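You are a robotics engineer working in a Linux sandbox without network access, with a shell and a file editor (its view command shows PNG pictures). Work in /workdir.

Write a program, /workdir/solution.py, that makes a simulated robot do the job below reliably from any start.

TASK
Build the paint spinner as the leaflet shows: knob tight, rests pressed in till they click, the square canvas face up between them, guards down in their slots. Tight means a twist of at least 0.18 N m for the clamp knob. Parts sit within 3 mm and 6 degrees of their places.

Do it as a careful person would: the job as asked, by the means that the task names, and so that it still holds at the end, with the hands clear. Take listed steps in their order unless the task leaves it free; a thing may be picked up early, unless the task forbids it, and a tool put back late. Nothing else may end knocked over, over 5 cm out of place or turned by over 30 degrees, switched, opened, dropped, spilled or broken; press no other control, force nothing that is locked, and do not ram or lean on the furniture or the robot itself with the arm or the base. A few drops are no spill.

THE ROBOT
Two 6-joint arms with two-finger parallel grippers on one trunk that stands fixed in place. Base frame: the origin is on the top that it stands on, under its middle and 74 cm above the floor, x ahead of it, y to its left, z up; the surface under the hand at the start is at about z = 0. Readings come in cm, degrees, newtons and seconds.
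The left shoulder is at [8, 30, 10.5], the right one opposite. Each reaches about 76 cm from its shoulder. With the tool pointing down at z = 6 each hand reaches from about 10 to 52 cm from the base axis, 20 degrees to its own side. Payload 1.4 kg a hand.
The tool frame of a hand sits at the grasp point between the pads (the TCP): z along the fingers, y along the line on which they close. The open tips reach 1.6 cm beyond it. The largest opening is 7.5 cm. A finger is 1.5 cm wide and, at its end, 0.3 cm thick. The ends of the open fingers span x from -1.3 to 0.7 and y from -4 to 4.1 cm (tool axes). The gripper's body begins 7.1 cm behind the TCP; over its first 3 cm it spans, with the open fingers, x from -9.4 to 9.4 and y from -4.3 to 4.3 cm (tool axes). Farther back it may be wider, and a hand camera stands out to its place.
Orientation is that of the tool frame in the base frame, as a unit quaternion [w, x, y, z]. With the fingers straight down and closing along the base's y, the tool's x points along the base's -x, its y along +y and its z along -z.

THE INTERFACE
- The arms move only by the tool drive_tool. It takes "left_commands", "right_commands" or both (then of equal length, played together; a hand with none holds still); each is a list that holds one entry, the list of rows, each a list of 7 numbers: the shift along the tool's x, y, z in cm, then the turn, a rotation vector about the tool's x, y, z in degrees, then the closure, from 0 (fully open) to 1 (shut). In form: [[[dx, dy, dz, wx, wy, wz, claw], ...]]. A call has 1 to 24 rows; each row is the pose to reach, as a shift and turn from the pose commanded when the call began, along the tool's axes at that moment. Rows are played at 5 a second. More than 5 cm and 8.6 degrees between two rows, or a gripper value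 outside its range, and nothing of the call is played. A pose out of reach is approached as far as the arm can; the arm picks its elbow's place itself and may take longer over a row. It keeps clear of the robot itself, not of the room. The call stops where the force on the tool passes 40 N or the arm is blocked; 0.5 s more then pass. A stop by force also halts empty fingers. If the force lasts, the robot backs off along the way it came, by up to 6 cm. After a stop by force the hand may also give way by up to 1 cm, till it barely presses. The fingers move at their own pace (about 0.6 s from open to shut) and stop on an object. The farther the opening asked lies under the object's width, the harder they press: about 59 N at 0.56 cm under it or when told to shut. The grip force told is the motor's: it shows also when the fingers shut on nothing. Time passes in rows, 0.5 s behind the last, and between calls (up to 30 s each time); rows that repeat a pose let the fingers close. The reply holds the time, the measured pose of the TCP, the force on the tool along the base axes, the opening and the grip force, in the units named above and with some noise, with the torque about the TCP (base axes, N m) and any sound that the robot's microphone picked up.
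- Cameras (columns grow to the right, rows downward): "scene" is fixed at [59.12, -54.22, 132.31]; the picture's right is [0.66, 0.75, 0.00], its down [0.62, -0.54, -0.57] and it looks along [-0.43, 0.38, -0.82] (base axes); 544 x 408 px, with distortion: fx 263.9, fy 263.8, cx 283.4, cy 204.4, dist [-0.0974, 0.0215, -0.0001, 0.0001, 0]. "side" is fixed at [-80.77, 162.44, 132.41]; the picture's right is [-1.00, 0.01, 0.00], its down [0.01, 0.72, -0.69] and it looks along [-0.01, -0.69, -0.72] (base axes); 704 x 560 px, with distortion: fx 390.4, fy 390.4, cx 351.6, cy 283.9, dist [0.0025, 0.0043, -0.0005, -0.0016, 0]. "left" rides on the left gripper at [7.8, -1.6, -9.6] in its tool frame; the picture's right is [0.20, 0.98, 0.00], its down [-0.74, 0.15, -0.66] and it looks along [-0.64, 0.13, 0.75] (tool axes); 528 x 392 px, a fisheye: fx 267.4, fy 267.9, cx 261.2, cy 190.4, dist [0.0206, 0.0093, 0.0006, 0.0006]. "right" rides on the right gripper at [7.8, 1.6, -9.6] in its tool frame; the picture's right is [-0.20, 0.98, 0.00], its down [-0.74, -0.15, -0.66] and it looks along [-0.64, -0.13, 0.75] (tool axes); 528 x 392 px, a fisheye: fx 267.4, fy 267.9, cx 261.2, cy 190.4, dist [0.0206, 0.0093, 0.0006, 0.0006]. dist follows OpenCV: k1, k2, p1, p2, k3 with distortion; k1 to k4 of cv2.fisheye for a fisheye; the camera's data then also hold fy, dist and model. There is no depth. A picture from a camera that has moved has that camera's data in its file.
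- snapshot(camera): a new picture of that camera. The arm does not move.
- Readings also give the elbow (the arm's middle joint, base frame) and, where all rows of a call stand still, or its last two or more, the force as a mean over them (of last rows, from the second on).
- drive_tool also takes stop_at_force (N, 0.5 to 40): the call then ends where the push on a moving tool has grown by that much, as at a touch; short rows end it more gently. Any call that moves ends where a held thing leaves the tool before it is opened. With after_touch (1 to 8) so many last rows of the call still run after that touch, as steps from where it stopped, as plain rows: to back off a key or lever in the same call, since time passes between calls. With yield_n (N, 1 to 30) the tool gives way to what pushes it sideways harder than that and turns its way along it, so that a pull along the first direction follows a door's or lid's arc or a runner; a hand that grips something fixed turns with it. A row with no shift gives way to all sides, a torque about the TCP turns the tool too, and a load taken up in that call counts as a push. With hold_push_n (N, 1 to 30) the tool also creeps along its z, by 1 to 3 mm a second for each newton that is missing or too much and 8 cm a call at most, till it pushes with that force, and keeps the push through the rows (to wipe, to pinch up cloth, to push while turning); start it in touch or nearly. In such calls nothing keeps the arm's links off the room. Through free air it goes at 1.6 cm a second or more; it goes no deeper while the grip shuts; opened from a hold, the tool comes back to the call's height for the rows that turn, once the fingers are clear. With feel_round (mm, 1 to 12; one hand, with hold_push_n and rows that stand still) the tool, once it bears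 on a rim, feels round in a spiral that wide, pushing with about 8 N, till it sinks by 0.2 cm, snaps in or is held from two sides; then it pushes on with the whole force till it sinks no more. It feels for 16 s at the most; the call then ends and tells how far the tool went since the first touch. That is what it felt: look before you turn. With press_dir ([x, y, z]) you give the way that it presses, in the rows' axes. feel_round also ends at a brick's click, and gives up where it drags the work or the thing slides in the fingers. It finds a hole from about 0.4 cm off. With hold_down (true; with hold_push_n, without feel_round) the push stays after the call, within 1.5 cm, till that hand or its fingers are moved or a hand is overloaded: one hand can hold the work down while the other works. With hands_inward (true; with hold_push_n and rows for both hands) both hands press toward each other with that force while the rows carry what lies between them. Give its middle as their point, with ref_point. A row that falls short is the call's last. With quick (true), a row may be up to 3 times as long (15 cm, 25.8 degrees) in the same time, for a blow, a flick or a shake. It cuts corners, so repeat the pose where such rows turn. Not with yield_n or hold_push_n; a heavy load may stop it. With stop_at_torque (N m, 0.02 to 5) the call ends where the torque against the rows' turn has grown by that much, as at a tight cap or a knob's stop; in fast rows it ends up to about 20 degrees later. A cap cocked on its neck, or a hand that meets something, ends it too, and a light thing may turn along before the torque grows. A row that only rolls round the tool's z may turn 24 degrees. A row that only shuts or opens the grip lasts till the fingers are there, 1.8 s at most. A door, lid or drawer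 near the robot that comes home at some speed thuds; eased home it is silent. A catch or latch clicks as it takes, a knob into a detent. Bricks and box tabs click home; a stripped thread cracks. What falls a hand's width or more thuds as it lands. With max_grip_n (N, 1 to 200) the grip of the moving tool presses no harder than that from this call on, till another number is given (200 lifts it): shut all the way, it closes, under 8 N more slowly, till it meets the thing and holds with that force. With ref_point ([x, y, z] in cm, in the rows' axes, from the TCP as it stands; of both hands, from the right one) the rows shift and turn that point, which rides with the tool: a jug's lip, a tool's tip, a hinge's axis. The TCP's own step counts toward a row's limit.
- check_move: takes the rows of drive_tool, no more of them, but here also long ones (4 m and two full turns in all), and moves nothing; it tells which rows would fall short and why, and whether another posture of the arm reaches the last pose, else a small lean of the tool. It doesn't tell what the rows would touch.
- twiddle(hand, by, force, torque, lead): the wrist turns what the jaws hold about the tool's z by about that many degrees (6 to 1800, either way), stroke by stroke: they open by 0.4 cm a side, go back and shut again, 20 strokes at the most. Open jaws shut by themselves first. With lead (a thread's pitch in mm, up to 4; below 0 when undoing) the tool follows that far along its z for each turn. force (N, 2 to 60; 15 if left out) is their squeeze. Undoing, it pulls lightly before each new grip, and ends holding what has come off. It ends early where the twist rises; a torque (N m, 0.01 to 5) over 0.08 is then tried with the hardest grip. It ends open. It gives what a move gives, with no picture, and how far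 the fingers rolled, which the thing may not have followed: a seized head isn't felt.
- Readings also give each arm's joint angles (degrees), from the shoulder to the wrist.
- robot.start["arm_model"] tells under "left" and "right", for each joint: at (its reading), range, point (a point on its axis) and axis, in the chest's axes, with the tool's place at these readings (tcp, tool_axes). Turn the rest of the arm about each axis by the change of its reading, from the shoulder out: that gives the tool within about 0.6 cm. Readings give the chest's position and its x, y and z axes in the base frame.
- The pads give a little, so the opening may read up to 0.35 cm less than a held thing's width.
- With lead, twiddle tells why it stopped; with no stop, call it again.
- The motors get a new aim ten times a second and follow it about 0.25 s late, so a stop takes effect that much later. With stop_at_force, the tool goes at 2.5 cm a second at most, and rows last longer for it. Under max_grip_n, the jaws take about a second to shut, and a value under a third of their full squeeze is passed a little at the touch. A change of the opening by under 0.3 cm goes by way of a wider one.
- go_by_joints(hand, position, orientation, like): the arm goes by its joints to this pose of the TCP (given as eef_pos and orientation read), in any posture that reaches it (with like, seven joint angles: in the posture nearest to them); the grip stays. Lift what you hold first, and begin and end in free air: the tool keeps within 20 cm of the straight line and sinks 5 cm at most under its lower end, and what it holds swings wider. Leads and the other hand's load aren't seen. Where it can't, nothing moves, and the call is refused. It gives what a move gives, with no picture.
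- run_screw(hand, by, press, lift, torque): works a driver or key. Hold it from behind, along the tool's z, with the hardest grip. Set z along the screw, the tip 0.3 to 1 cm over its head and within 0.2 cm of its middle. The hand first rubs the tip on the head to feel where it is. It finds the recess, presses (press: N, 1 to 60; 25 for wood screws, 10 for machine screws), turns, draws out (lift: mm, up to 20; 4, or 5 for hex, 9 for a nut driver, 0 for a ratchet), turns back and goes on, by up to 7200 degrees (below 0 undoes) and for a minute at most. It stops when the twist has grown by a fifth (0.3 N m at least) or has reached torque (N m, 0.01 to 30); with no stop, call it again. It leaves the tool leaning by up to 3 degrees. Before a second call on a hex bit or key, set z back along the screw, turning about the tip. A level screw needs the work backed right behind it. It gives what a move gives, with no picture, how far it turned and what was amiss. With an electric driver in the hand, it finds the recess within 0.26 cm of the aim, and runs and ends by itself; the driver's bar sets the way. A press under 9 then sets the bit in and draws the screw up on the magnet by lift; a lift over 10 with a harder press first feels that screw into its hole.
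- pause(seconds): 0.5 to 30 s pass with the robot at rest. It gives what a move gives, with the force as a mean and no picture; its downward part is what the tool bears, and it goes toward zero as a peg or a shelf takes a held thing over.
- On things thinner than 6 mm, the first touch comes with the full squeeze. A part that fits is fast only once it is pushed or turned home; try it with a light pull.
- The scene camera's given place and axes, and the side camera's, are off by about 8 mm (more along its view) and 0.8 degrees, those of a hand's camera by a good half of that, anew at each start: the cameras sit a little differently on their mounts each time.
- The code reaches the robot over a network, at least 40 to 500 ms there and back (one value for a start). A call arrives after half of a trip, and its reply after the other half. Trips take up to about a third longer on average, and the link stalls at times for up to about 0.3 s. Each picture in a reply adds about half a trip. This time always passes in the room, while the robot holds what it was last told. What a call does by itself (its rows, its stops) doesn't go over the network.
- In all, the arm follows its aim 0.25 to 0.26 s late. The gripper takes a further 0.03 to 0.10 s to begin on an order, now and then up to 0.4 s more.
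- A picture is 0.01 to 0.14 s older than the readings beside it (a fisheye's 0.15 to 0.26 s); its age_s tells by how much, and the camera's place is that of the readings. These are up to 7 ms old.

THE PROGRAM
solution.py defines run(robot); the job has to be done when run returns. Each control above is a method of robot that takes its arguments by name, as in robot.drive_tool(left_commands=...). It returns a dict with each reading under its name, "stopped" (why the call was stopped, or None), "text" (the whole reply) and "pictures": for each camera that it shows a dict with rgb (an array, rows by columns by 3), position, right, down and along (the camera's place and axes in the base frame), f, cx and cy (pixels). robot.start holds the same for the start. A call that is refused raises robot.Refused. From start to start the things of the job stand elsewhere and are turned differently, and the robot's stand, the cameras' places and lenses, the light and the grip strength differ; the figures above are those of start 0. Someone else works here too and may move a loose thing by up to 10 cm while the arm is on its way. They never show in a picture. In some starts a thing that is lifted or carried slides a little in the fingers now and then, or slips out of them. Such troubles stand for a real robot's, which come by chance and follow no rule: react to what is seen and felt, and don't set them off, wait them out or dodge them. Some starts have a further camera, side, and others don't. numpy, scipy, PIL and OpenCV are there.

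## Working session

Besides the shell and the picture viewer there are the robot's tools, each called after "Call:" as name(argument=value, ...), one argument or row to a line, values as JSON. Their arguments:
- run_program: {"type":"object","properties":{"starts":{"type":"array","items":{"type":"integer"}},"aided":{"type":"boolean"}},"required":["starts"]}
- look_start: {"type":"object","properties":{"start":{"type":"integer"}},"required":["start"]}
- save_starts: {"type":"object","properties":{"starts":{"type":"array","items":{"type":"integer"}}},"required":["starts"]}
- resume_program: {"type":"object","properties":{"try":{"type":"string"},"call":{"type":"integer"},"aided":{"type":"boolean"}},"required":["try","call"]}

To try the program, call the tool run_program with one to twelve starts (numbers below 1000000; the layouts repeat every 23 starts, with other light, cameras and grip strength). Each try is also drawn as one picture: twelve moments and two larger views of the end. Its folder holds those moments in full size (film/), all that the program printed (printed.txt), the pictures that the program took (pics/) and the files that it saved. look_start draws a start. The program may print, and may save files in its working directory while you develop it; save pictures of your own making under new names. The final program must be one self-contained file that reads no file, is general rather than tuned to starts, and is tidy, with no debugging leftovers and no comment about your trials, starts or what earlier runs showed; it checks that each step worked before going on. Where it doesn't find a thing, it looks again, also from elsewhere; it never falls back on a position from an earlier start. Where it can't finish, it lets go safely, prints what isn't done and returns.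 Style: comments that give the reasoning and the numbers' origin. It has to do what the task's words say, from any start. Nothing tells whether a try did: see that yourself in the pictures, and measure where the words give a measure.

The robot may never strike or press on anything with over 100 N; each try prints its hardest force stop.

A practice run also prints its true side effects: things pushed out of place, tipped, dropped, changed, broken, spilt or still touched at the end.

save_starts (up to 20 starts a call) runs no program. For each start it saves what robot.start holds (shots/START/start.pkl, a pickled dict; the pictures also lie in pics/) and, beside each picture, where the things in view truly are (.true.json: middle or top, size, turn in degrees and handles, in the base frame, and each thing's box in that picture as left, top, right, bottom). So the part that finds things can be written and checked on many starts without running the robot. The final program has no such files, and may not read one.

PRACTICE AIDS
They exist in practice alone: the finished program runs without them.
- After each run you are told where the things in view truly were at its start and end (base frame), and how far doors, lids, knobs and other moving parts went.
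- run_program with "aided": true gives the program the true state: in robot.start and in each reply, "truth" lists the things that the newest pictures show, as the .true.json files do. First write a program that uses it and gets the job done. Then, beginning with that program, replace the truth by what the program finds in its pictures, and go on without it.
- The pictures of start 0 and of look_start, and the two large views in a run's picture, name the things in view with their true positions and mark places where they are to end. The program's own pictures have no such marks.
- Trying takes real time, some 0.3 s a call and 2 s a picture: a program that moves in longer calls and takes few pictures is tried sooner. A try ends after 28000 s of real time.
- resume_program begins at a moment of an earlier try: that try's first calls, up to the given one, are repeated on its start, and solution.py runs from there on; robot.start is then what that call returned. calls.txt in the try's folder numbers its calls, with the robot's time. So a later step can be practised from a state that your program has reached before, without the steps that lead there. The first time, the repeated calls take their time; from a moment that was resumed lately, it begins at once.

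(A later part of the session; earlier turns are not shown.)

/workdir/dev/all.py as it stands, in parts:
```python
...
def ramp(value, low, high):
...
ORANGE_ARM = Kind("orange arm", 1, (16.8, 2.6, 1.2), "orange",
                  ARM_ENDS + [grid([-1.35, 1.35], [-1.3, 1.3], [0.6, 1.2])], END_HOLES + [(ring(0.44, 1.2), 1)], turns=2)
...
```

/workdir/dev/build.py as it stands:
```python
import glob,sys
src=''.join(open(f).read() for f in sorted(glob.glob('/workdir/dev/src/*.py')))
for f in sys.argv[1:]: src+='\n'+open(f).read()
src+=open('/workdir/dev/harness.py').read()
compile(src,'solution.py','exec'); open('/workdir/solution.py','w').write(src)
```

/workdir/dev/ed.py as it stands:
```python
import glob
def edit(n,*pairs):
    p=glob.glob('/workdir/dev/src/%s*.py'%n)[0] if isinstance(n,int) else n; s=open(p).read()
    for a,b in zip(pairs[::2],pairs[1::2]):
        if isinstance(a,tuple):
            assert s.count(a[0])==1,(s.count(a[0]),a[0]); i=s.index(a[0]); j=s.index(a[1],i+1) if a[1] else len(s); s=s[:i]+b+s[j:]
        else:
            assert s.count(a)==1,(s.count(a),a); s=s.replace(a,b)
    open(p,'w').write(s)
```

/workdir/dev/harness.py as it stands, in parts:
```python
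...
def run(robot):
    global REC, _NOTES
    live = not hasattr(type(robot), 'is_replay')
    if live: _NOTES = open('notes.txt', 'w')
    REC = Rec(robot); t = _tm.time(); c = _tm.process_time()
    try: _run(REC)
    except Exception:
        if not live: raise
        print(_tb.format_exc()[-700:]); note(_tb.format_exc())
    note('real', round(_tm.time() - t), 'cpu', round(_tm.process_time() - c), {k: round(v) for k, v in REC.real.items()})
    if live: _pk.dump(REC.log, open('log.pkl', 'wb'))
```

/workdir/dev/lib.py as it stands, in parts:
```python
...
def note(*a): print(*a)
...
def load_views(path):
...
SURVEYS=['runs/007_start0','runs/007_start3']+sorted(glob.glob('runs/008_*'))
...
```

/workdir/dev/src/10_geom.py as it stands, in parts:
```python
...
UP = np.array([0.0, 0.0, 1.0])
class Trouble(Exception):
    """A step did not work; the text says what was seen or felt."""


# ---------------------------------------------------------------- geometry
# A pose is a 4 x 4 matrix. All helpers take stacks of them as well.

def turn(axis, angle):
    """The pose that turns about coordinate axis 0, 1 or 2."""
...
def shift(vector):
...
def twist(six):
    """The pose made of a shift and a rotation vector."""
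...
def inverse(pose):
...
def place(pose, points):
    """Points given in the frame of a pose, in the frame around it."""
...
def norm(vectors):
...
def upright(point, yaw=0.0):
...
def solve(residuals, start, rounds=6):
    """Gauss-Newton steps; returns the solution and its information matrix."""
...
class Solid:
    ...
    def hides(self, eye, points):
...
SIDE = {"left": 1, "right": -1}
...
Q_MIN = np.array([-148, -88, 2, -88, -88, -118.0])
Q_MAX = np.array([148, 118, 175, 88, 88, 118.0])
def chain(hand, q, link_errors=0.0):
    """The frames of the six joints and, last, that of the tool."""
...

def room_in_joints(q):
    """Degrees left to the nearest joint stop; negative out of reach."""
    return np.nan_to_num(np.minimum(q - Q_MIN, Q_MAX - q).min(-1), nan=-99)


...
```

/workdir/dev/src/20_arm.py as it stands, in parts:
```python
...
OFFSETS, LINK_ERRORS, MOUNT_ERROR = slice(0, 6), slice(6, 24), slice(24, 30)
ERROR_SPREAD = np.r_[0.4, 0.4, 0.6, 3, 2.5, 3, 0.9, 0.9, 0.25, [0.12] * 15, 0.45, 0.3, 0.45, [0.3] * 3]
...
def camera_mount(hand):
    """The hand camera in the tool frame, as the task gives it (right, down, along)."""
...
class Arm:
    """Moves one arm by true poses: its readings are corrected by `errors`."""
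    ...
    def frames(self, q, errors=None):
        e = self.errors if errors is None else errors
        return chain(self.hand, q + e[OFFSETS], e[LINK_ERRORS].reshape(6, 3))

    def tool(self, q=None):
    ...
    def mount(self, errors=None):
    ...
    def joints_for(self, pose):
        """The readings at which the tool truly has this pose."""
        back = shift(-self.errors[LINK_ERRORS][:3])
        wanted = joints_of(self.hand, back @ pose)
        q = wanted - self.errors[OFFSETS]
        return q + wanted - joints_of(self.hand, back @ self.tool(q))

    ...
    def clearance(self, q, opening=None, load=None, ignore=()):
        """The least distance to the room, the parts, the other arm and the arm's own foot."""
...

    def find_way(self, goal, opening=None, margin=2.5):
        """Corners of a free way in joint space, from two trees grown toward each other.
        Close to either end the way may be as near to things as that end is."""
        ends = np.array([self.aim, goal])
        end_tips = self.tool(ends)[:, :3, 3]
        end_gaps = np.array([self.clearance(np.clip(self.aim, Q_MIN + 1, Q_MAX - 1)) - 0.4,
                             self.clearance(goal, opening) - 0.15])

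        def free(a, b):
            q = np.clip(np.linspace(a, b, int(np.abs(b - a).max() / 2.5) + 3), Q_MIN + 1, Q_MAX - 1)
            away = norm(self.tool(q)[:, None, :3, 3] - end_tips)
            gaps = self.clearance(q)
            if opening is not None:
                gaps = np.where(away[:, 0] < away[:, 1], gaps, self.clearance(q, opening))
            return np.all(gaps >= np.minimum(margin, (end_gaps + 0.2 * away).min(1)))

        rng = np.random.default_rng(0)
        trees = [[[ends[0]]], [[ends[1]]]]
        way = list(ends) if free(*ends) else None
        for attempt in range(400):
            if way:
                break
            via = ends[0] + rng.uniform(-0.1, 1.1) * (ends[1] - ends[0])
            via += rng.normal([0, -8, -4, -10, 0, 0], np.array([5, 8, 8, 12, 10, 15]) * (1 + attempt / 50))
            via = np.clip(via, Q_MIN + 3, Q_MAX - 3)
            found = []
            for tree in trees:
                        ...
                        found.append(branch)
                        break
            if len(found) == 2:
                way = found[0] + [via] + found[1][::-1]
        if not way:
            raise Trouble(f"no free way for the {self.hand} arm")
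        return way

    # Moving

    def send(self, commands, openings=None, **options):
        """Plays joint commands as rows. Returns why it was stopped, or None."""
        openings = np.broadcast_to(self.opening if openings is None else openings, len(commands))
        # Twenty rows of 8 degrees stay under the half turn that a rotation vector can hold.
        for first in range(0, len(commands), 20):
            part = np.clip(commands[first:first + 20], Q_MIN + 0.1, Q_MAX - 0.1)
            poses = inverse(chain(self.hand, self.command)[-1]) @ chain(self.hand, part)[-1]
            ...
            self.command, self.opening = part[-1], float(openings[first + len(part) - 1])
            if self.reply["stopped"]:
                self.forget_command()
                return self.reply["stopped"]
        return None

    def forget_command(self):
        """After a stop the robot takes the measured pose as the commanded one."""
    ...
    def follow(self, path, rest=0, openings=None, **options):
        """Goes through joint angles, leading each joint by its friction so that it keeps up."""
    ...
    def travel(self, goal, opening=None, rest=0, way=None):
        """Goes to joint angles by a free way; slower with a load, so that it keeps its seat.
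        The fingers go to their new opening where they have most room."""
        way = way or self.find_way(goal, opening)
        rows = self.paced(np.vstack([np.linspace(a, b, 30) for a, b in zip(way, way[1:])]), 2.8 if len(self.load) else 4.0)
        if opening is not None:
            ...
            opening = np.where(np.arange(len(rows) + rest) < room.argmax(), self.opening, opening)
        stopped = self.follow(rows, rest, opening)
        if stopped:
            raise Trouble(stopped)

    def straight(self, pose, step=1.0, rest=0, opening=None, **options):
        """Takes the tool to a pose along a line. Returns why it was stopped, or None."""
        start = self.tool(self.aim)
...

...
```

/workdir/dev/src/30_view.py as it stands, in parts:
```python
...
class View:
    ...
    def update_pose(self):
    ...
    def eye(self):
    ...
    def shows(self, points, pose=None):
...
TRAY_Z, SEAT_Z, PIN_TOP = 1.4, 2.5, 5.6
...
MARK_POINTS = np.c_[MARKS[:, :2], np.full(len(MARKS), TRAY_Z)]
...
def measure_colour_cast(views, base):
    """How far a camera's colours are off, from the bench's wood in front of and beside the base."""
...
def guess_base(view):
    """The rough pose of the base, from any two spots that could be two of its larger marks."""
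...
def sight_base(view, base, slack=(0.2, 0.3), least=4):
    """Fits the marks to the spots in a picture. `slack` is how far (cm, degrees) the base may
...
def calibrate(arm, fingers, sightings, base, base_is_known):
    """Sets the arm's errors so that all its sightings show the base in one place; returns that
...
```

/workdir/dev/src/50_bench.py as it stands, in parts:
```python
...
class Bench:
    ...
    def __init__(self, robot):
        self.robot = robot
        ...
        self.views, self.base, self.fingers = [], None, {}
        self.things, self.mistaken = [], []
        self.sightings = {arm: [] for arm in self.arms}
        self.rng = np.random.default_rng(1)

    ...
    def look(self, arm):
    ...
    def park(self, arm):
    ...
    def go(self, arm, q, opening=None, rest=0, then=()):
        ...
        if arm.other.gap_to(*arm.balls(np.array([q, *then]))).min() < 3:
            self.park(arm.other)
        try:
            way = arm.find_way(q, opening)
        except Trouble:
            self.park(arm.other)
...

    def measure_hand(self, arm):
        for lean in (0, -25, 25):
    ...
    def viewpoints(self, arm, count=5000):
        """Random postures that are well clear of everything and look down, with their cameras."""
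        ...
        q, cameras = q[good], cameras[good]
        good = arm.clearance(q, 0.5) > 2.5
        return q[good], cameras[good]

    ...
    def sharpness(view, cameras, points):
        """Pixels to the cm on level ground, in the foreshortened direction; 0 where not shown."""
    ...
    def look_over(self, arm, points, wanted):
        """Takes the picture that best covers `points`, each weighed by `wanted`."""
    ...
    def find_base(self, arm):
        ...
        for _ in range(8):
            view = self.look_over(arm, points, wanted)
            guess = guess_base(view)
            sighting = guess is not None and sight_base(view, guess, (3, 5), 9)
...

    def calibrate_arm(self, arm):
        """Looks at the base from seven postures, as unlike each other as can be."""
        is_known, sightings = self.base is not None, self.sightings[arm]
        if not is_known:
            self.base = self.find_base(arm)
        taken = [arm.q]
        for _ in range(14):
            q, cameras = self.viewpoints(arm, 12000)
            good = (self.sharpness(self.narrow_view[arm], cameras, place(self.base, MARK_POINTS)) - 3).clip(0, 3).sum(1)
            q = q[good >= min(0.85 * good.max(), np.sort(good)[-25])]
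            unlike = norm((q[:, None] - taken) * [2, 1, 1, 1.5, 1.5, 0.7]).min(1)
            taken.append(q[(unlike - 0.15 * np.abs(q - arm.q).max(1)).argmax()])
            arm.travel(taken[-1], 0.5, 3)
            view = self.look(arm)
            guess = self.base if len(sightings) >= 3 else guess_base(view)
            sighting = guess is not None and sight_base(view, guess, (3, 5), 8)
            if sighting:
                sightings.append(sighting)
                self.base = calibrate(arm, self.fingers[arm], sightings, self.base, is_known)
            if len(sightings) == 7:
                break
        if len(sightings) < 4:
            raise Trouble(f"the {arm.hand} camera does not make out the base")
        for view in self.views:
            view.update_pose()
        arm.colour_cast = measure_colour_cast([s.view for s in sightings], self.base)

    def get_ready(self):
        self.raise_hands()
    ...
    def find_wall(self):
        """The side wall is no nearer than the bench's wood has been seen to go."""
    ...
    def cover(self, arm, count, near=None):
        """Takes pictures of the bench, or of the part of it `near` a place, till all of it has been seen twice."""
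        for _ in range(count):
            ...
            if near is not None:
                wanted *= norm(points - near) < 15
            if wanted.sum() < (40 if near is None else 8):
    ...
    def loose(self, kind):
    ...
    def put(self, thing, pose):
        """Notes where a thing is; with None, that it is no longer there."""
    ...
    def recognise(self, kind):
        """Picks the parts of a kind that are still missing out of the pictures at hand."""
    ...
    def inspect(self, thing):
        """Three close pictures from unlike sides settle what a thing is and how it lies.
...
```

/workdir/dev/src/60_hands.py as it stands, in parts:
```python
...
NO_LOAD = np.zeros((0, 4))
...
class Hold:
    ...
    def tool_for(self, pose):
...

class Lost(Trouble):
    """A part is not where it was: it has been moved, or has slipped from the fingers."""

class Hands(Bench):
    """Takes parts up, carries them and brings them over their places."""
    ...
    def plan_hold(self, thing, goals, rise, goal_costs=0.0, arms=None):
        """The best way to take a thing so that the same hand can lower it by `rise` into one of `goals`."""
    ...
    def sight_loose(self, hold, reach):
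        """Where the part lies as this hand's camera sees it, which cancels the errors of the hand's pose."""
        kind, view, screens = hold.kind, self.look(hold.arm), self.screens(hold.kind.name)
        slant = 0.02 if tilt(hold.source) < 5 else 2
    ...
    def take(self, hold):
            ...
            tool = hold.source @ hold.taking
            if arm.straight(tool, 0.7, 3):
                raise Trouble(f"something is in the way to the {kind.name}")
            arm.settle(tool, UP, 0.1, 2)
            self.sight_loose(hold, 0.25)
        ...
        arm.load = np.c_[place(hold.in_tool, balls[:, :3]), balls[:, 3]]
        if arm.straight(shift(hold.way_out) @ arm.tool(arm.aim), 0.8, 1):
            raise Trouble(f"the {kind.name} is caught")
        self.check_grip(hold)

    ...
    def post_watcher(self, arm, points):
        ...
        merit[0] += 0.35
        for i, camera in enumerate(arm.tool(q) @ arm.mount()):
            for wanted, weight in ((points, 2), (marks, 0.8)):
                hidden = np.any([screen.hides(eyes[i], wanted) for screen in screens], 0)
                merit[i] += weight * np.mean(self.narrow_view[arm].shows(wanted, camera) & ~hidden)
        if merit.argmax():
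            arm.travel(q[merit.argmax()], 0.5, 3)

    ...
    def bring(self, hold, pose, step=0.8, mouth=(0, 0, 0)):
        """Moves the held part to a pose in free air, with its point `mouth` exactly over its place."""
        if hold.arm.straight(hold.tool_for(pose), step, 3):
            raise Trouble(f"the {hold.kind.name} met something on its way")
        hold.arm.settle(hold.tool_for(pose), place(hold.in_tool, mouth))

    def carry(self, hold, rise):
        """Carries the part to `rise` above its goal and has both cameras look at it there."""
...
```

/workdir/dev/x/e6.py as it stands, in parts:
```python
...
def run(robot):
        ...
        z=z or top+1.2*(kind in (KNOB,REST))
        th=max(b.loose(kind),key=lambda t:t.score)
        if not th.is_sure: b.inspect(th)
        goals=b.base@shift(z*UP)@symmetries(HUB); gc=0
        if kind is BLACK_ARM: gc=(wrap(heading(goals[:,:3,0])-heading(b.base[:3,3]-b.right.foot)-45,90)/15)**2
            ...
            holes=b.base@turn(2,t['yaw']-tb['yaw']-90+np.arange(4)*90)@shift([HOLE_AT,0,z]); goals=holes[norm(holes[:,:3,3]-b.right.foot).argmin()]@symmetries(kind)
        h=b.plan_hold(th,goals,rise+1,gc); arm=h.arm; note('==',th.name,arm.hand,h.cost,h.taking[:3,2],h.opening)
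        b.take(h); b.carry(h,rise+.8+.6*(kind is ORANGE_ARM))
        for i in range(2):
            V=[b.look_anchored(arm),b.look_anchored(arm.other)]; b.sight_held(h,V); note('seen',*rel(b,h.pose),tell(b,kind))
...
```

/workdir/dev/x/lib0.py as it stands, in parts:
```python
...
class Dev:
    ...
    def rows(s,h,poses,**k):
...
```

```bash
cd /workdir && cat > /tmp/c.py <<'E'
exec(open('/workdir/dev/lib.py').read())
out=pickle.load(open('/tmp/S.pkl','rb'))
for run in SURVEYS:
    D=load_views(run); S=[]
    for v in D['V']:
        s=sight_base(v,D['base'],(3,5),8)
        if s: S.append((v.arm.hand,v.q,s.seen,s.information))
    E={v.arm.hand:v.arm.errors for v in D['V']}
    out[run[5:]]=dict(S=S,base=D['base'],errors=E,fingers={h:(E[h][MOUNT_ERROR],np.diag(1/np.array([.04]*3+[.2]*3))) for h in E})
    print(run,len(S))
pickle.dump(out,open('/workdir/dev/S.pkl','wb'))
E
python3 /tmp/c.py; cat > dev/t9.py <<'E'
exec(open('/workdir/dev/lib.py').read())
O=pickle.load(open('/workdir/dev/S.pkl','rb'))
def sag(hand,q):
    f=chain(hand,q); P=[x[...,:3,3] for x in f]; m=[(0.5*(P[1]+P[2]),1.5),(0.5*(P[2]+P[3]),1.0),(P[4],.85),(place(f[6],np.array([-4.4,0,-9])),.7)]
    def tq(j,ax,ms): return sum(np.einsum('...i,...i',np.cross(p-P[j],-UP*w*.0981),ax) for p,w in ms)
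    return np.stack([tq(1,f[1][...,:3,1],m),tq(2,f[2][...,:3,1],m[1:]),tq(3,f[3][...,:3,1],m[2:]),tq(4,-f[4][...,:3,0],m[3:])],-1)
play=np.diag([0.07]*3+[0.15]*3)**2
def make(d):
    H={}
    for h in SIDE:
        S=[s for s in d['S'] if s[0]==h]; q=np.array([s[1] for s in S])
        H[h]=(q,sag(h,q),np.array([s[2] for s in S]),np.array([inverse(np.linalg.cholesky(inverse(s[3])+play)) for s in S]))
    def res(x,g,raw=False):
        B=d['base']@upright([x[-3],x[-2],0],x[-1]); R=[]
        for i,h in enumerate(SIDE):
            e=x[30*i:30*i+30]; q,T,seen,W=H[h]; q=q+e[OFFSETS]; q=q+np.c_[0*q[:,0],T*g[1:5],0*q[:,0]]
            cam=chain(h,q,e[LINK_ERRORS].reshape(6,3))[-1]@camera_mount(h)@twist(e[MOUNT_ERROR])
            seen=seen.copy(); seen[:,:3,3]*=1+g[0]/100
            M=inverse(seen@shift(TRAY_Z*UP*(1+g[0]/100)))@inverse(cam)@B@shift((TRAY_Z+g[5])*UP); m=np.c_[M[:,:3,3],Rotation.from_matrix(M[:,:3,:3]).as_rotvec(degrees=True)]
            if raw: R.append(np.c_[q,cam[:,2,3],m]); continue
            R+=[(W@m[...,None]).ravel(),e/ERROR_SPREAD,d['fingers'][h][1]@(e[MOUNT_ERROR]-d['fingers'][h][0])]
        return R if raw else np.concatenate(R)
    return res
Hs=np.zeros((6,6)); gs=np.zeros(6); c0=0
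for run,d in O.items():
    res=make(d); x=solve(lambda x:res(x,np.zeros(6)),np.r_[d['errors']['left'],d['errors']['right'],0,0,0],3)[0]
    f=lambda y:res(y[:-6],y[-6:]); y=np.r_[x,np.zeros(6)]; r=f(y); J=np.array([f(y+1e-4*e)-r for e in np.eye(len(y))]).T/1e-4
    Jg=J[:,-6:]-J[:,:-6]@np.linalg.lstsq(J[:,:-6],J[:,-6:],rcond=None)[0]; Hs+=Jg.T@Jg; gs+=Jg.T@r; c0+=r@r
    g=-np.linalg.solve(Jg.T@Jg,Jg.T@r); print(run,len(d['S']),round(r@r),round(((r+Jg@g)**2).sum()),g.round(3), x[[8,38]])
np.set_printoptions(precision=3)
for use in ([0],[1],[2],[3],[4],[5],[0,5],[1,2,3,4],[0,1,2,3,4,5]):
    H=Hs[np.ix_(use,use)]; g=-np.linalg.solve(H,gs[use]); print(use,g,np.sqrt(np.diag(inverse(H))),round(c0),round(g@gs[use]))
E
python3 dev/t9.py
```

```text
runs/007_start0 23
runs/007_start3 21
runs/008_start1 15
runs/008_start12 19
runs/008_start13 17
runs/008_start15 19
runs/008_start2 20
runs/008_start5 18
runs/008_start8 20
runs/008_start9 20
010_start10 21 125 110 [ 0.02  0.02 -0.01  0.31  0.68 -0.2 ] [ 0.08 -0.07]
009_start5 20 144 120 [ 0.08  0.05  0.01  0.49  0.37 -0.14] [ 0.03 -0.28]
007_start0 23 202 160 [ 0.21  0.07 -0.04  0.34  0.21 -0.21] [ 0.07 -0.06]
007_start3 21 135 118 [ 0.27  0.06  0.04  0.1   0.13 -0.3 ] [0.2  0.01]
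008_start1 15 77 69 [ 0.12  0.04  0.03  0.13 -0.2  -0.09] [-0.02  0.05]
008_start12 19 194 178 [ 0.4   0.04 -0.    0.25 -0.04  0.09] [-0.3  -0.13]
008_start13 17 146 139 [-0.28  0.02  0.04  0.12 -0.39  0.18] [-0.08 -0.07]
008_start15 19 95 78 [-0.    0.05  0.05  0.25  0.21 -0.13] [ 0.07 -0.09]
008_start2 20 223 183 [-0.15  0.06  0.02 -0.13 -1.12  0.27] [ 0.06 -0.05]
008_start5 18 126 105 [0.13 0.04 0.06 0.26 0.27 0.06] [ 0.02 -0.28]
008_start8 20 155 145 [ 0.13  0.05  0.08 -0.04 -0.08 -0.04] [ 0.17 -0.06]
008_start9 20 151 130 [ 0.15  0.07  0.03  0.22  0.18 -0.12] [ 0.07 -0.07]
[0] [0.179] [0.074] 1772 -6
[1] [0.043] [0.005] 1772 -82
[2] [0.067] [0.014] 1772 -22
[3] [0.187] [0.028] 1772 -44
[4] [-0.046] [0.061] 1772 -1
[5] [0.057] [0.07] 1772 -1
[0, 5] [0.175 0.013] [0.077 0.072] 1772 -6
[1, 2, 3, 4] [0.047 0.033 0.19  0.028] [0.005 0.016 0.032 0.062] 1772 -145
[0, 1, 2, 3, 4, 5] [ 0.113  0.046  0.034  0.197  0.044 -0.086] [0.078 0.005 0.016 0.033 0.063 0.076] 1772 -148
```

```bash
cd /workdir && cat > /tmp/d.py <<'E'
src=open('/workdir/dev/t9.py').read(); exec(src[:src.index('Hs=np')])
for run in ('010_start10','009_start5','007_start0'):
    d=O[run]; S=d['S']; first=[s for h in SIDE for s in [s for s in S if s[0]==h][:7]]
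    for g in (np.zeros(6),np.array([0,.046,.04,.19,0,0]),np.array([.11,.046,.04,.19,0,-.09])):
        res=make(dict(d,S=first)); x=solve(lambda x:res(x,g),np.r_[d['errors']['left'],d['errors']['right'],0,0,0],3)[0]
        R=make(d)(x,g,True); print(run,g)
        for r in R:
            if len(r)>7: print('   ',r[7:,6:].mean(0),r[7:,7:].std(0))
E
python3 /tmp/d.py
```

```text
010_start10 [0. 0. 0. 0. 0. 0.]
    [ 8.91  0.17 -0.02 -0.    0.39 -0.14 -0.12] [0. 0. 0. 0. 0. 0.]
    [16.5   0.02 -0.15 -0.28 -0.32 -0.19 -0.07] [0.03 0.05 0.03 0.06 0.06 0.06]
010_start10 [0.   0.05 0.04 0.19 0.   0.  ]
    [ 8.95  0.19 -0.06 -0.07  0.51 -0.13 -0.12] [0. 0. 0. 0. 0. 0.]
    [16.31  0.05 -0.15 -0.05 -0.19 -0.36 -0.08] [0.03 0.05 0.04 0.06 0.07 0.06]
010_start10 [ 0.11  0.05  0.04  0.19  0.   -0.09]
    [ 8.9   0.19 -0.06 -0.1   0.51 -0.14 -0.12] [0. 0. 0. 0. 0. 0.]
    [16.25  0.06 -0.14 -0.06 -0.18 -0.36 -0.07] [0.03 0.05 0.04 0.06 0.07 0.06]
009_start5 [0. 0. 0. 0. 0. 0.]
    [13.24  0.01 -0.19  0.11  0.38 -0.29 -0.44] [0.   0.01 0.01 0.01 0.01 0.04]
    [16.11 -0.   -0.08 -0.32 -0.28 -0.22 -0.05] [0.03 0.02 0.02 0.08 0.07 0.06]
009_start5 [0.   0.05 0.04 0.19 0.   0.  ]
    [13.29  0.02 -0.2   0.04  0.45 -0.25 -0.44] [0.   0.01 0.01 0.01 0.01 0.04]
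    [15.95  0.01 -0.08 -0.14 -0.12 -0.33 -0.06] [0.03 0.03 0.02 0.08 0.07 0.06]
009_start5 [ 0.11  0.05  0.04  0.19  0.   -0.09]
    [13.24  0.01 -0.2   0.01  0.45 -0.25 -0.44] [0.   0.01 0.01 0.01 0.01 0.04]
    [15.89  0.02 -0.07 -0.15 -0.12 -0.33 -0.06] [0.03 0.03 0.02 0.08 0.07 0.06]
007_start0 [0. 0. 0. 0. 0. 0.]
    [23.79  0.07 -0.08 -0.01 -0.15 -0.52 -0.25] [0.12 0.09 0.07 0.25 0.18 0.21]
007_start0 [0.   0.05 0.04 0.19 0.   0.  ]
    [23.74  0.05 -0.07  0.   -0.19 -0.48 -0.25] [0.12 0.1  0.07 0.17 0.15 0.22]
007_start0 [ 0.11  0.05  0.04  0.19  0.   -0.09]
    [23.68  0.06 -0.07 -0.01 -0.19 -0.48 -0.25] [0.12 0.09 0.07 0.17 0.15 0.22]
```

```bash
cd /workdir
cat > /tmp/e.py <<'E'
import sys; sys.path.insert(0,'/workdir/dev')
from ed import edit
edit(10,'''    """A step did not work; the text says what was seen or felt."""

''','''    """A step did not work; the text says what was seen or felt."""


class Lost(Trouble):
    """A part is not where it was: it has been moved, or has slipped from the fingers."""

''','''def room_in_joints(q):''','''def sag(q):
    """How far gravity bends each joint beyond its reading: the moments of the links' weights (N m)
    times the joints' give (degrees to the N m), as fitted to hand-camera pictures."""
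    upper, fore, wrist = np.radians(np.cumsum(q[..., 1:4], -1) - [0, 13.8, 0]).T
    moments = np.cumsum([1.6 * np.sin(wrist), 5.1 * np.sin(fore), 8.6 * np.sin(upper)], 0)[::-1].T
    return moments * [0.046, 0.04, 0.19] @ np.eye(3, 6, 1)


def room_in_joints(q):''')
edit(20,'return chain(self.hand, q + e[OFFSETS], e[LINK','return chain(self.hand, q + e[OFFSETS] + sag(q), e[LINK',
'        q = wanted - self.errors[OFFSETS]\n','        q = wanted - self.errors[OFFSETS] - sag(wanted)\n',
('    def find_way(self','        ends = np.array'),'''    def find_way(self, goal, opening, margin):
        """Corners of a free way in joint space, from two trees grown toward each other, or None.
        Close to either end the way may be as near to things as that end is."""
''',
('        way = list(ends) if free','    # Moving'),'''        if free(*ends):
            return list(ends)
        for attempt in range(250):
            via = ends[0] + rng.uniform(-0.1, 1.1) * (ends[1] - ends[0])
            via += rng.normal([0, -8, -4, -10, 0, 0], np.array([5, 8, 8, 12, 10, 15]) * (1 + attempt / 40))
            if attempt % 4 == 3:
                via = ends[attempt // 4 % 2] + rng.normal([0, -2, -3, -2, 0, 0], 4)
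            via = np.clip(via, Q_MIN + 2, Q_MAX - 2)
            found = []
            for tree in trees:
                nearest = min(tree, key=lambda branch: norm(branch[-1] - via))
                for branch in [tree[0]] + [nearest] * (nearest is not tree[0]):
                    if free(branch[-1], via):
                        tree.append(branch + [via])
                        found.append(branch)
                        break
            if len(found) == 2:
                return found[0] + [via] + found[1][::-1]
        return None

''',
'''        """Plays joint commands as rows. Returns why it was stopped, or None."""''','''        """Plays joint commands as rows. Returns whether a stop that `options` ask for ended them."""''',
'''            if self.reply["stopped"]:
                self.forget_command()
                return self.reply["stopped"]
        return None
''','''            stopped = self.reply["stopped"]
            if stopped:
                self.forget_command()
                if "left the tool" in stopped:
                    raise Lost(stopped)
                if not any(name.startswith("stop_at") for name in options):
                    raise Trouble(stopped)
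                return True
        return False
''',
'''        way = way or self.find_way(goal, opening)
''','''        for margin in (2.5, 1.2, 0.4):
            way = way or self.find_way(goal, opening, margin)
        if not way:
            raise Trouble(f"no free way for the {self.hand} arm")
''',
'''        stopped = self.follow(rows, rest, opening)
        if stopped:
            raise Trouble(stopped)
''','''        self.follow(rows, rest, opening)
''','"""Takes the tool to a pose along a line. Returns why it was stopped, or None."""','"""Takes the tool to a pose along a line."""')
edit(50,('        try:\n            way = arm.find_way(q, opening)','    def measure_hand'),'''        way = arm.find_way(q, opening, 2.5)
        if not way:
            self.park(arm.other)
        arm.travel(q, opening, rest, way)

''',
'''        good = arm.clearance(q, 0.5) > 2.5
        return q[good], cameras[good]''','''        good = (arm.clearance(q, 0.5) > 2.5) & (arm.tool(q)[:, 2, 3] > 11)
        return q[good], cameras[good]''',
('    def calibrate_arm','    def get_ready'),'''    def calibrate_arm(self, arm):
        """Looks at the base from seven postures, as unlike each other as can be."""
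        is_known, sightings = self.base is not None, self.sightings[arm]
        if not is_known:
            self.base = self.find_base(arm)
        taken = [arm.q]
        for _ in range(14):
            q, cameras = self.viewpoints(arm, 12000)
            good = (self.sharpness(self.narrow_view[arm], cameras, place(self.base, MARK_POINTS)) - 3).clip(0, 3).sum(1)
            q = q[good >= min(0.85 * good.max(), np.sort(good)[-25])]
            unlike = norm((q[:, None] - taken) * [2, 1, 1, 1.5, 1.5, 0.7]).min(1)
            taken.append(q[(unlike - 0.15 * np.abs(q - arm.q).max(1)).argmax()])
            arm.travel(taken[-1], 0.5, 3)
            view = self.look(arm)
            guess = self.base if len(sightings) >= 3 else guess_base(view)
            sighting = guess is not None and sight_base(view, guess, (3, 5), 8)
            if sighting:
                sightings.append(sighting)
                self.base = calibrate(arm, self.fingers[arm], sightings, self.base, is_known)
            if len(sightings) == 7:
                break
        if len(sightings) < 4:
            raise Trouble(f"the {arm.hand} camera does not make out the base")
        for view in self.views:
            view.update_pose()
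        arm.colour_cast = measure_colour_cast([s.view for s in sightings], self.base)

''',
'''                wanted *= norm(points - near) < 15''','''                wanted *= cdist(points[:, :2], near[:, :2]).min(1) < 13''',
'''or of the part of it `near` a place,''','''or of the part of it `near` some places,''')
s=open('/workdir/dev/src/50_bench.py').read().rstrip('\n')+'''

    def lose(self, thing, places):
        """A part has gone from its place, so the pictures taken so far no longer count."""
        self.put(thing, None)
        self.views, self.mistaken = [], []
        self.last_seen[thing.kind] = np.array(places)

    def find(self, kind):
        """A loose part of this kind whose place is sure. One that is missing is looked for in the
        pictures at hand, then around where it was last, then all over the bench, and there once more."""
        for search in range(6):
            for thing in sorted(self.loose(kind), key=lambda thing: (not thing.is_sure, -thing.score)):
                if not thing.is_sure:
                    self.inspect(thing)
                if thing.is_sure:
                    return thing
            if search == 4:
                self.views, self.mistaken = [], []
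            if search in (2, 4) or search == 0 and kind in self.last_seen:
                for arm in (self.right, self.left):
                    self.cover(arm, 10 if search else 4, None if search else self.last_seen[kind])
            self.recognise(kind)
        raise Trouble(f"no {kind.name} is to be seen")

'''
open('/workdir/dev/src/50_bench.py','w').write(s)
edit(50,"self.things, self.mistaken = [], []\n        self.sight","self.things, self.mistaken, self.last_seen = [], [], {}\n        self.sight",
'''            self.look_over(arm, points, wanted)
            self.find_wall()''','''            self.park(arm.other)
            self.look_over(arm, points, wanted)
            self.find_wall()''')
edit(60,('class Lost(Trouble)','class Hands'),'',
'kind, view, screens = hold.kind, self.look(hold.arm),','kind, view, screens = hold.kind, hold.arm.look(),',
'''            if arm.straight(tool, 0.7, 3):
                raise Trouble(f"something is in the way to the {kind.name}")
''','''            arm.straight(tool, 0.7, 3)
''','''        if arm.straight(shift(hold.way_out) @ arm.tool(arm.aim), 0.8, 1):
            raise Trouble(f"the {kind.name} is caught")
''','''        arm.straight(shift(hold.way_out) @ arm.tool(arm.aim), 0.8, 1)
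''','''        view = self.look(arm)
        sighting = sight_base(view, self.base)''','''        view = arm.look()
        sighting = sight_base(view, self.base)''',
'''        if hold.arm.straight(hold.tool_for(pose), step, 3):
            raise Trouble(f"the {hold.kind.name} met something on its way")
''','''        hold.arm.straight(hold.tool_for(pose), step, 3)
''',
('        for i, camera in enumerate(arm.tool(q)','        if merit.argmax'),'''        for i, camera in enumerate(arm.tool(q) @ arm.mount()):
            shown = self.narrow_view[arm].shows(points, camera)
            sharp = ramp(self.sharpness(self.narrow_view[arm], camera, marks), 2.5, 5)
            for wanted, worth in ((points, 2 * shown), (marks, 1.2 * sharp)):
                merit[i] += np.mean(worth * ~np.any([screen.hides(eyes[i], wanted) for screen in screens], 0))
''')
edit('/workdir/dev/x/e6.py','''        th=max(b.loose(kind),key=lambda t:t.score)
        if not th.is_sure: b.inspect(th)
''','',
('        h=b.plan_hold','        for i in range(2)'),'''        for att in range(4):
            th=b.find(kind); h=b.plan_hold(th,goals,rise+1,gc); arm=h.arm; note('==',th.name,arm.hand,h.cost,h.taking[:3,2],h.opening)
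            try:
                b.take(h); b.carry(h,rise+.8+.6*(kind is ORANGE_ARM)); break
            except Lost as e:
                note('LOST',str(e)[:60]); arm.load=NO_LOAD; b.lose(th,[th.middle,arm.tool()[:3,3]]); arm.straight(shift(2*UP)@arm.tool(),1,0)
''')
E
python3 /tmp/e.py && python3 dev/build.py dev/x/e6.py && python3 - <<'E'
exec(open('/workdir/dev/lib.py').read())
q=np.array([[10,40,60,70,10,0.],[0,-10,110,50,0,0]]); print(sag(q),sag(q[0]),sag(q[None].repeat(3,0)).shape)
src=open('/workdir/dev/t9.py').read(); exec(src[src.index('def sag'):src.index('play=')]); print(sag('right',q)*[.046,.04,.19,0])
E
```

```text
[[0.   0.5  0.21 0.05 0.   0.  ]
 [0.   0.2  0.24 0.15 0.   0.  ]] [0.   0.5  0.21 0.05 0.   0.  ] (3, 2, 6)
[[ 0.5   0.21  0.05 -0.  ]
 [ 0.2   0.24  0.16  0.  ]]
```

Call:
run_program(
  starts=[5,0,10,7],
  aided=true,
)

```text
start 5: the program ran to its end; ended at 1074 s after 483 calls; force stops 0; side effects: none; picture: runs/011_start5/film.png
truly, at the start (base frame, cm): spinner base middle [38.4, 0.1, 3.8], turned -90.0 degrees; ball bearing middle [39.2, -38.2, 0.4], turned 53.0 degrees; ball bearing middle [31.5, -19.5, 1.6], turned 34.0 degrees; brass spacer middle [18.8, 9.6, 0.7], turned 170.0 degrees; spinner hub middle [14.9, -14.1, 3.1], turned -91.0 degrees; black spinner arm middle [14.0, 24.8, 0.6], turned -86.0 degrees; orange spinner arm middle [14.1, -3.5, 0.6], turned 32.0 degrees; square canvas middle [44.4, -21.5, 4.2], turned -85.0 degrees; splash guard middle [44.0, 32.8, 7.5], turned -1.0 degrees; splash guard middle [44.0, 28.8, 7.5], turned -1.0 degrees; splash guard middle [43.9, 24.8, 7.5], turned -1.0 degrees; splash guard middle [43.8, 20.8, 7.5], turned -1.0 degrees; clamp knob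 middle [37.5, -31.6, 2.2], turned -76.0 degrees; canvas rest middle [23.1, -24.0, 2.2], turned 90.0 degrees; canvas rest middle [28.9, -24.0, 2.2], turned 90.0 degrees; canvas rest middle [23.1, -29.8, 2.2], turned 90.0 degrees
truly, at the end (base frame, cm): spinner base middle [40.4, 0.9, 3.8], turned -87.0 degrees; ball bearing middle [37.6, -4.9, 1.7], turned 173.0 degrees; ball bearing middle [40.5, 0.9, 2.9], turned 64.0 degrees; brass spacer middle [40.5, 0.9, 4.0], turned 110.0 degrees; spinner hub middle [14.9, -14.1, 3.1], turned -91.0 degrees; black spinner arm middle [14.0, 24.8, 0.6], turned -86.0 degrees; orange spinner arm middle [33.9, 0.1, 1.9], turned 86.0 degrees; square canvas middle [44.4, -21.5, 4.2], turned -84.0 degrees; splash guard middle [44.0, 32.8, 7.5], turned -1.0 degrees; splash guard middle [44.0, 28.8, 7.5], turned -1.0 degrees; splash guard middle [43.9, 24.8, 7.5], turned -1.0 degrees; splash guard middle [43.8, 20.8, 7.5], turned -1.0 degrees; clamp knob middle [36.7, -0.5, 2.3], turned -169.0 degrees; canvas rest middle [23.1, -24.0, 2.2], turned 90.0 degrees; canvas rest middle [28.9, -24.0, 2.2], turned 90.0 degrees; canvas rest middle [23.1, -29.8, 2.2], turned 90.0 degrees
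est), openings, **options)
           ~~~~~~~~~^^^^^^^^^^^^^^^^^^^^^^^^^^^^^^^^^^^^^^^^^^^^^^^^^^^^^^^^^^^^^^^^
  File "solution.py", line 402, in send
    self.take_readings(self.robot.drive_tool(**{self.hand + "_commands": [rows]}, **options))
                       ~~~~~~~~~~~~~~~~~~~~~^^^^^^^^^^^^^^^^^^^^^^^^^^^^^^^^^^^^^^^^^^^^^^^^
  File "solution.py", line 1667, in f
    try: r = getattr(s._r, n)(**k)
             ~~~~~~~~~~~~~~~~^^^^^
           ~~~~~~~~~~~~^^
Refused: row 17 steps farther than a row can; nothing moved

start 0: the program ran to its end; ended at 239 s after 83 calls; force stops 0; side effects: none; picture: runs/011_start0/film.png
truly, at the start (base frame, cm): spinner base middle [38.9, -19.0, 3.8], turned -84.0 degrees; ball bearing middle [13.5, -26.5, 0.4], turned 88.0 degrees; brass spacer middle [45.6, -53.3, 0.7], turned -131.0 degrees; spinner hub middle [20.3, -24.6, 3.1], turned 92.0 degrees; black spinner arm middle [18.3, 7.7, 0.6], turned -43.0 degrees; orange spinner arm middle [13.3, -46.8, 0.6], turned -100.0 degrees; square canvas middle [41.7, -43.0, 4.2], turned -90.0 degrees; splash guard middle [43.0, 12.8, 7.5], turned -26.0 degrees; splash guard middle [41.3, 9.2, 7.5], turned -26.0 degrees; splash guard middle [39.5, 5.6, 7.5], turned -26.0 degrees; splash guard middle [37.8, 2.0, 7.5], turned -26.0 degrees; clamp knob middle [31.3, -51.9, 2.2], turned -152.0 degrees; canvas rest middle [21.1, -45.7, 2.2], turned 86.0 degrees; canvas rest middle [26.9, -46.2, 2.2], turned 86.0 degrees; canvas rest middle [20.6, -51.5, 2.2], turned 86.0 degrees; canvas rest middle [26.4, -51.9, 2.2], turned 86.0 degrees
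truly, at the end (base frame, cm): spinner base middle [36.1, -19.4, 3.8], turned -84.0 degrees; ball bearing middle [13.5, -26.5, 0.4], turned 88.0 degrees; ball bearing middle [50.5, -41.4, 0.4], turned -65.0 degrees; spinner hub middle [20.3, -24.6, 3.1], turned 92.0 degrees; black spinner arm middle [18.3, 7.7, 0.6], turned -43.0 degrees; orange spinner arm middle [13.3, -46.8, 0.6], turned -100.0 degrees; square canvas middle [41.7, -43.0, 4.2], turned -90.0 degrees; splash guard middle [43.0, 12.8, 7.5], turned -26.0 degrees; splash guard middle [41.3, 9.2, 7.5], turned -26.0 degrees; splash guard middle [39.5, 5.6, 7.5], turned -26.0 degrees; splash guard middle [37.8, 2.0, 7.5], turned -26.0 degrees; clamp knob middle [31.3, -51.9, 2.2], turned -152.0 degrees; canvas rest middle [21.1, -45.7, 2.2], turned 86.0 degrees; canvas rest middle [26.9, -46.2, 2.2], turned 86.0 degrees; canvas rest middle [20.6, -51.5, 2.2], turned 86.0 degrees; canvas rest middle [26.4, -51.9, 2.2], turned 86.0 degrees
^^^^^^^^^^^^^^^^^^^^^^^^^^^^^^^^^^^^^^^^^^^^^
  File "solution.py", line 1073, in go
    arm.travel(q, opening, rest, way)
    ~~~~~~~~~~^^^^^^^^^^^^^^^^^^^^^^^
  File "solution.py", line 453, in travel
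    self.follow(rows, rest, opening)
    ~~~~~~~~~~~^^^^^^^^^^^^^^^^^^^^^
  File "solution.py", line 427, in follow
    return self.send(np.array(commands + commands[-1:] * rest), openings, **options)
           ~~~~~~~~~^^^^^^^^^^^^^^^^^^^^^^^^^^^^^^^^^^^^^^^^^^^^^^^^^^^^^^^^^^^^^^^^
  File "solution.py", line 410, in send
    raise Trouble(stopped)
<run_path>.Trouble: stopped in row 16 (right hand): the arm was blocked (arm near the robot's body); the commanded pose is now the measured one

start 10: the program ran to its end; ended at 629 s after 296 calls; force stops 0; side effects: spin hub is still touched; picture: runs/011_start10/film.png
truly, at the start (base frame, cm): spinner base middle [39.5, 1.0, 3.8], turned -90.0 degrees; ball bearing middle [20.1, -10.8, 0.4], turned -48.0 degrees; ball bearing middle [52.6, -31.6, 0.4], turned -8.0 degrees; brass spacer middle [21.0, 11.8, 0.7], turned -9.0 degrees; spinner hub middle [13.6, -16.4, 3.1], turned -81.0 degrees; black spinner arm middle [15.1, 12.2, 0.6], turned -82.0 degrees; orange spinner arm middle [21.9, 2.4, 0.6], turned -86.0 degrees; square canvas middle [47.1, -21.3, 4.2], turned -89.0 degrees; splash guard middle [42.0, 34.1, 7.5], turned 3.0 degrees; splash guard middle [42.2, 30.1, 7.5], turned 3.0 degrees; splash guard middle [42.4, 26.1, 7.5], turned 3.0 degrees; splash guard middle [42.6, 22.1, 7.5], turned 3.0 degrees; clamp knob middle [36.1, -30.5, 2.2], turned 102.0 degrees; canvas rest middle [23.0, -27.3, 2.2], turned 102.0 degrees; canvas rest middle [28.6, -26.1, 2.2], turned 102.0 degrees; canvas rest middle [24.1, -33.0, 2.2], turned 102.0 degrees
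truly, at the end (base frame, cm): spinner base middle [39.5, 1.0, 3.8], turned -90.0 degrees; ball bearing middle [39.5, 1.0, 2.9], turned -78.0 degrees; ball bearing middle [37.1, -2.9, 1.7], turned -154.0 degrees; brass spacer middle [39.6, 1.0, 4.0], turned -53.0 degrees; spinner hub middle [26.6, -33.2, 26.0], turned -111.0 degrees; black spinner arm middle [15.1, 12.2, 0.6], turned -82.0 degrees; orange spinner arm middle [21.9, 2.4, 0.6], turned -86.0 degrees; square canvas middle [48.2, -21.2, 4.7], turned -102.0 degrees; splash guard middle [42.0, 34.1, 7.5], turned 3.0 degrees; splash guard middle [42.2, 30.1, 7.5], turned 3.0 degrees; splash guard middle [42.4, 26.1, 7.5], turned 3.0 degrees; splash guard middle [42.6, 22.1, 7.5], turned 3.0 degrees; clamp knob middle [36.1, -30.5, 2.2], turned 102.0 degrees; canvas rest middle [23.7, -30.2, 2.6], turned -138.0 degrees; canvas rest middle [28.7, -26.2, 2.2], turned 102.0 degrees; canvas rest middle [24.2, -33.1, 2.2], turned 102.0 degrees
Traceback (most recent call last):
  File "solution.py", line 1687, in run
    try: _run(REC)
         ~~~~^^^^^
  File "solution.py", line 1616, in run
    th=b.find(kind); h=b.plan_hold(th,goals,rise+1,gc); arm=h.arm; note('==',th.name,arm.hand,h.cost,h.taking[:3,2],h.opening)
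  File "solution.py", line 1363, in find
    raise Trouble(f"no {kind.name} is to be seen")
<run_path>.Trouble: no hub is to be seen

start 7: the program ran to its end; ended at 541 s after 229 calls; force stops 0; side effects: none; picture: runs/011_start7/film.png
truly, at the start (base frame, cm): spinner base middle [39.6, -20.1, 3.8], turned -87.0 degrees; ball bearing middle [20.0, -15.6, 0.4], turned 5.0 degrees; brass spacer middle [28.2, -41.2, 1.9], turned -172.0 degrees; spinner hub middle [12.5, -42.0, 3.1], turned 99.0 degrees; black spinner arm middle [22.2, 7.3, 0.6], turned 62.0 degrees; orange spinner arm middle [10.9, -12.7, 0.6], turned -118.0 degrees; square canvas middle [45.4, -48.7, 4.2], turned -103.0 degrees; splash guard middle [44.3, 14.6, 7.5], turned 1.0 degrees; splash guard middle [44.4, 10.6, 7.5], turned 1.0 degrees; splash guard middle [44.5, 6.6, 7.5], turned 1.0 degrees; splash guard middle [44.5, 2.6, 7.5], turned 1.0 degrees; clamp knob middle [33.6, -53.8, 2.2], turned 79.0 degrees; canvas rest middle [22.7, -45.8, 2.2], turned 79.0 degrees; canvas rest middle [21.6, -51.5, 2.2], turned 79.0 degrees; canvas rest middle [27.3, -52.6, 2.2], turned 79.0 degrees; short divider middle [41.5, 28.8, 0.5], turned -90.0 degrees
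truly, at the end (base frame, cm): spinner base middle [42.8, -25.1, 3.8], turned -90.0 degrees; ball bearing middle [42.8, -25.1, 2.9], turned -29.0 degrees; ball bearing middle [39.3, -20.1, 1.7], turned -87.0 degrees; brass spacer middle [42.8, -25.1, 4.0], turned -126.0 degrees; spinner hub middle [12.5, -42.0, 3.1], turned 99.0 degrees; black spinner arm middle [22.2, 7.3, 0.6], turned 62.0 degrees; orange spinner arm middle [10.9, -12.7, 0.6], turned -118.0 degrees; square canvas middle [45.4, -48.7, 4.2], turned -103.0 degrees; splash guard middle [44.3, 14.6, 7.5], turned 1.0 degrees; splash guard middle [44.4, 10.6, 7.5], turned 1.0 degrees; splash guard middle [44.5, 6.6, 7.5], turned 1.0 degrees; splash guard middle [44.5, 2.6, 7.5], turned 1.0 degrees; clamp knob middle [33.6, -53.8, 2.2], turned 79.0 degrees; canvas rest middle [22.7, -45.8, 2.2], turned 79.0 degrees; canvas rest middle [28.4, -46.9, 2.2], turned 79.0 degrees; canvas rest middle [21.6, -51.5, 2.2], turned 79.0 degrees
rest), openings, **options)
           ~~~~~~~~~^^^^^^^^^^^^^^^^^^^^^^^^^^^^^^^^^^^^^^^^^^^^^^^^^^^^^^^^^^^^^^^^
  File "solution.py", line 402, in send
    self.take_readings(self.robot.drive_tool(**{self.hand + "_commands": [rows]}, **options))
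                       ~~~~~~~~~~~~~~~~~~~~~^^^^^^^^^^^^^^^^^^^^^^^^^^^^^^^^^^^^^^^^^^^^^^^^
  File "solution.py", line 1667, in f
    try: r = getattr(s._r, n)(**k)
             ~~~~~~~~~~~~~~~~^^^^^
           ~~~~~~~~~~~~^^
Refused: row 1 steps farther than a row can; nothing moved
```

```bash
cd /workdir && sed -i 's/print(_tb.format_exc()\[-700:\])/print(_tb.format_exc().splitlines()[-1][-150:])/' dev/harness.py; sed -n '/==/,/Traceback/p' runs/011_start10/notes.txt | grep -v "anchor\|eased" | sed -n '/== bearing 127/,$p' | cut -c1-170 | head -48; echo; sed -n '/==/,/Traceback/p' runs/011_start0/notes.txt | cut -c1-200; python3 dev/lg.py runs/011_start0 80 83
```

```text
[165 360s] == bearing 127 right 0.16 [ 0.21  0.   -0.98] 4.8
[168 367s] sight bearing 0.82 [-0.23  0.28 -0.03]
[170 369s] sight bearing 0.95 [-0.01  0.07 -0.  ]
[171 371s] gripped 2.41 [-0.11 -0.    0.07 -0.    0.05 -0.  ]
[177 381s] held bearing 0.96 [ 0.33 -0.04 -0.52 -0.28 -0.2   0.  ]
[177 381s] seen [0.32 0.15 5.6 ] t0.5 y45.0  | bea [0. 0.] [2.5, 3.3] y-78 t0 | bea [ 0.  -0.1] [5.8, 6.6] y91 t1
[184 390s] held bearing 0.96 [-0.02  0.01  0.02  0.17  0.01 -0.  ]
[184 390s] seen [0.01 0.05 6.24] t0.8 y45.1  | bea [0. 0.] [2.5, 3.3] y-78 t0 | bea [-0.3 -0.2] [6.4, 7.2] y91 t0
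[186 394s] down to 5.0 [-0.12 -0.13  5.08] t0.4 y44.8 F [2. 2. 7.] M -0.01 w 2.41  | bea [0. 0.] [2.5, 3.3] y-78 t0 | bea [-0.3 -0.3] [5.2, 6.3] y90 t4
[187 396s] down to 4.7 [-0.21 -0.15  4.87] t0.6 y44.8 F [1. 0. 4.] M 0.0 w 2.41  | bea [0. 0.] [2.5, 3.3] y-78 t0 | bea [-0.4 -0.4] [4.7, 6.6] y91 t18
[188 398s] down to 4.2 [-0.27 -0.13  4.51] t0.7 y44.9 F [-0. -0.  5.] M 0.0 w 2.41  | bea [0. 0.] [2.5, 3.3] y-78 t0 | bea [-0.4 -0.4] [4.1, 6.8] y95 t35
[189 400s] down to 3.4 [-0.07 -0.06  3.8 ] t0.2 y44.8 F [2. 2. 7.] M -0.06 w 2.43  | bea [0. 0.] [2.5, 3.3] y-78 t0 | bea [-0.4 -0.4] [4.0, 6.8] y96 t37
[194 406s] set 0.07 [-0.14 -0.04  4.06] t1.7 y44.7  | bea [0. 0.] [2.5, 3.3] y-78 t0 | bea [-2.4 -3.9] [1.3, 2.1] y-154 t180
[194 406s] == hub 120 right 0.35 [ 0.31  0.   -0.95] 6.2
[196 410s] sight hub 0.46 [0.22 0.29 0.  ]
[198 413s] sight hub 0.45 [0.13 0.02 0.01]
[198 413s] LOST the hub is no longer where it was
[205 428s] hub 0.69* 0.43 0.27 0.12
[212 442s] inspect hub 141 0.16 [ 58.83 -21.02   1.8 ] 0.0
[212 442s] hub 0.08 0.27 0.11 0.30
[252 526s] hub 0.15 0.15 0.10 0.32
[252 526s] hub 0.15 0.15 0.10 0.32
[296 629s] hub 0.24 0.13 0.33 0.24
[296 629s] hub 0.24 0.13 0.33 0.24
[296 629s] Traceback (most recent call last):
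    th=b.find(kind); h=b.plan_hold(th,goals,rise+1,gc); arm=h.arm; note('==',th.name,arm.hand,h.cost,h.taking[:3,2],h.opening)
  File "solution.py", line 1363, in find
    raise Trouble(f"no {kind.name} is to be seen")
<run_path>.Trouble: no hub is to be seen

[296 629s] real 550 cpu 95 {'drive_tool': 352, 'snapshot': 90}

[82 234s] == bearing 130 right 2.25 [-0.21  0.   -0.98] 3.7
[83 239s] stopped: stopped in row 16 (right hand): the arm was blocked (arm near the robot's body); the commanded pose is now the measured one
[83 239s] Traceback (most recent call last):
80 snapshot 
81 drive_tool {'right_commands': 20} t 233.5 p [20.2, -29.61, 6.64] q [-1.2, -12.6, 0.0, 130.0, 80.3, 102.2, 102.6] F [0.24, 0.05, 0.95] M [-0.01, -0.01, 0.01] w 0.61 0.0 
82 snapshot 
83 drive_tool {'right_commands': 19} t 239.0 p [16.18, -28.92, 5.77] q [-3.2, -24.0, 0.0, 139.5, 69.8, 92.8, 33.9] F [-0.7, 0.1, -2.2] M [0.07, 0.03, 0.03] w 3.69 0.1 stopped in row 16 (right hand): the arm was blocked (arm near the robot's body); the commanded pose is now the measured one
```

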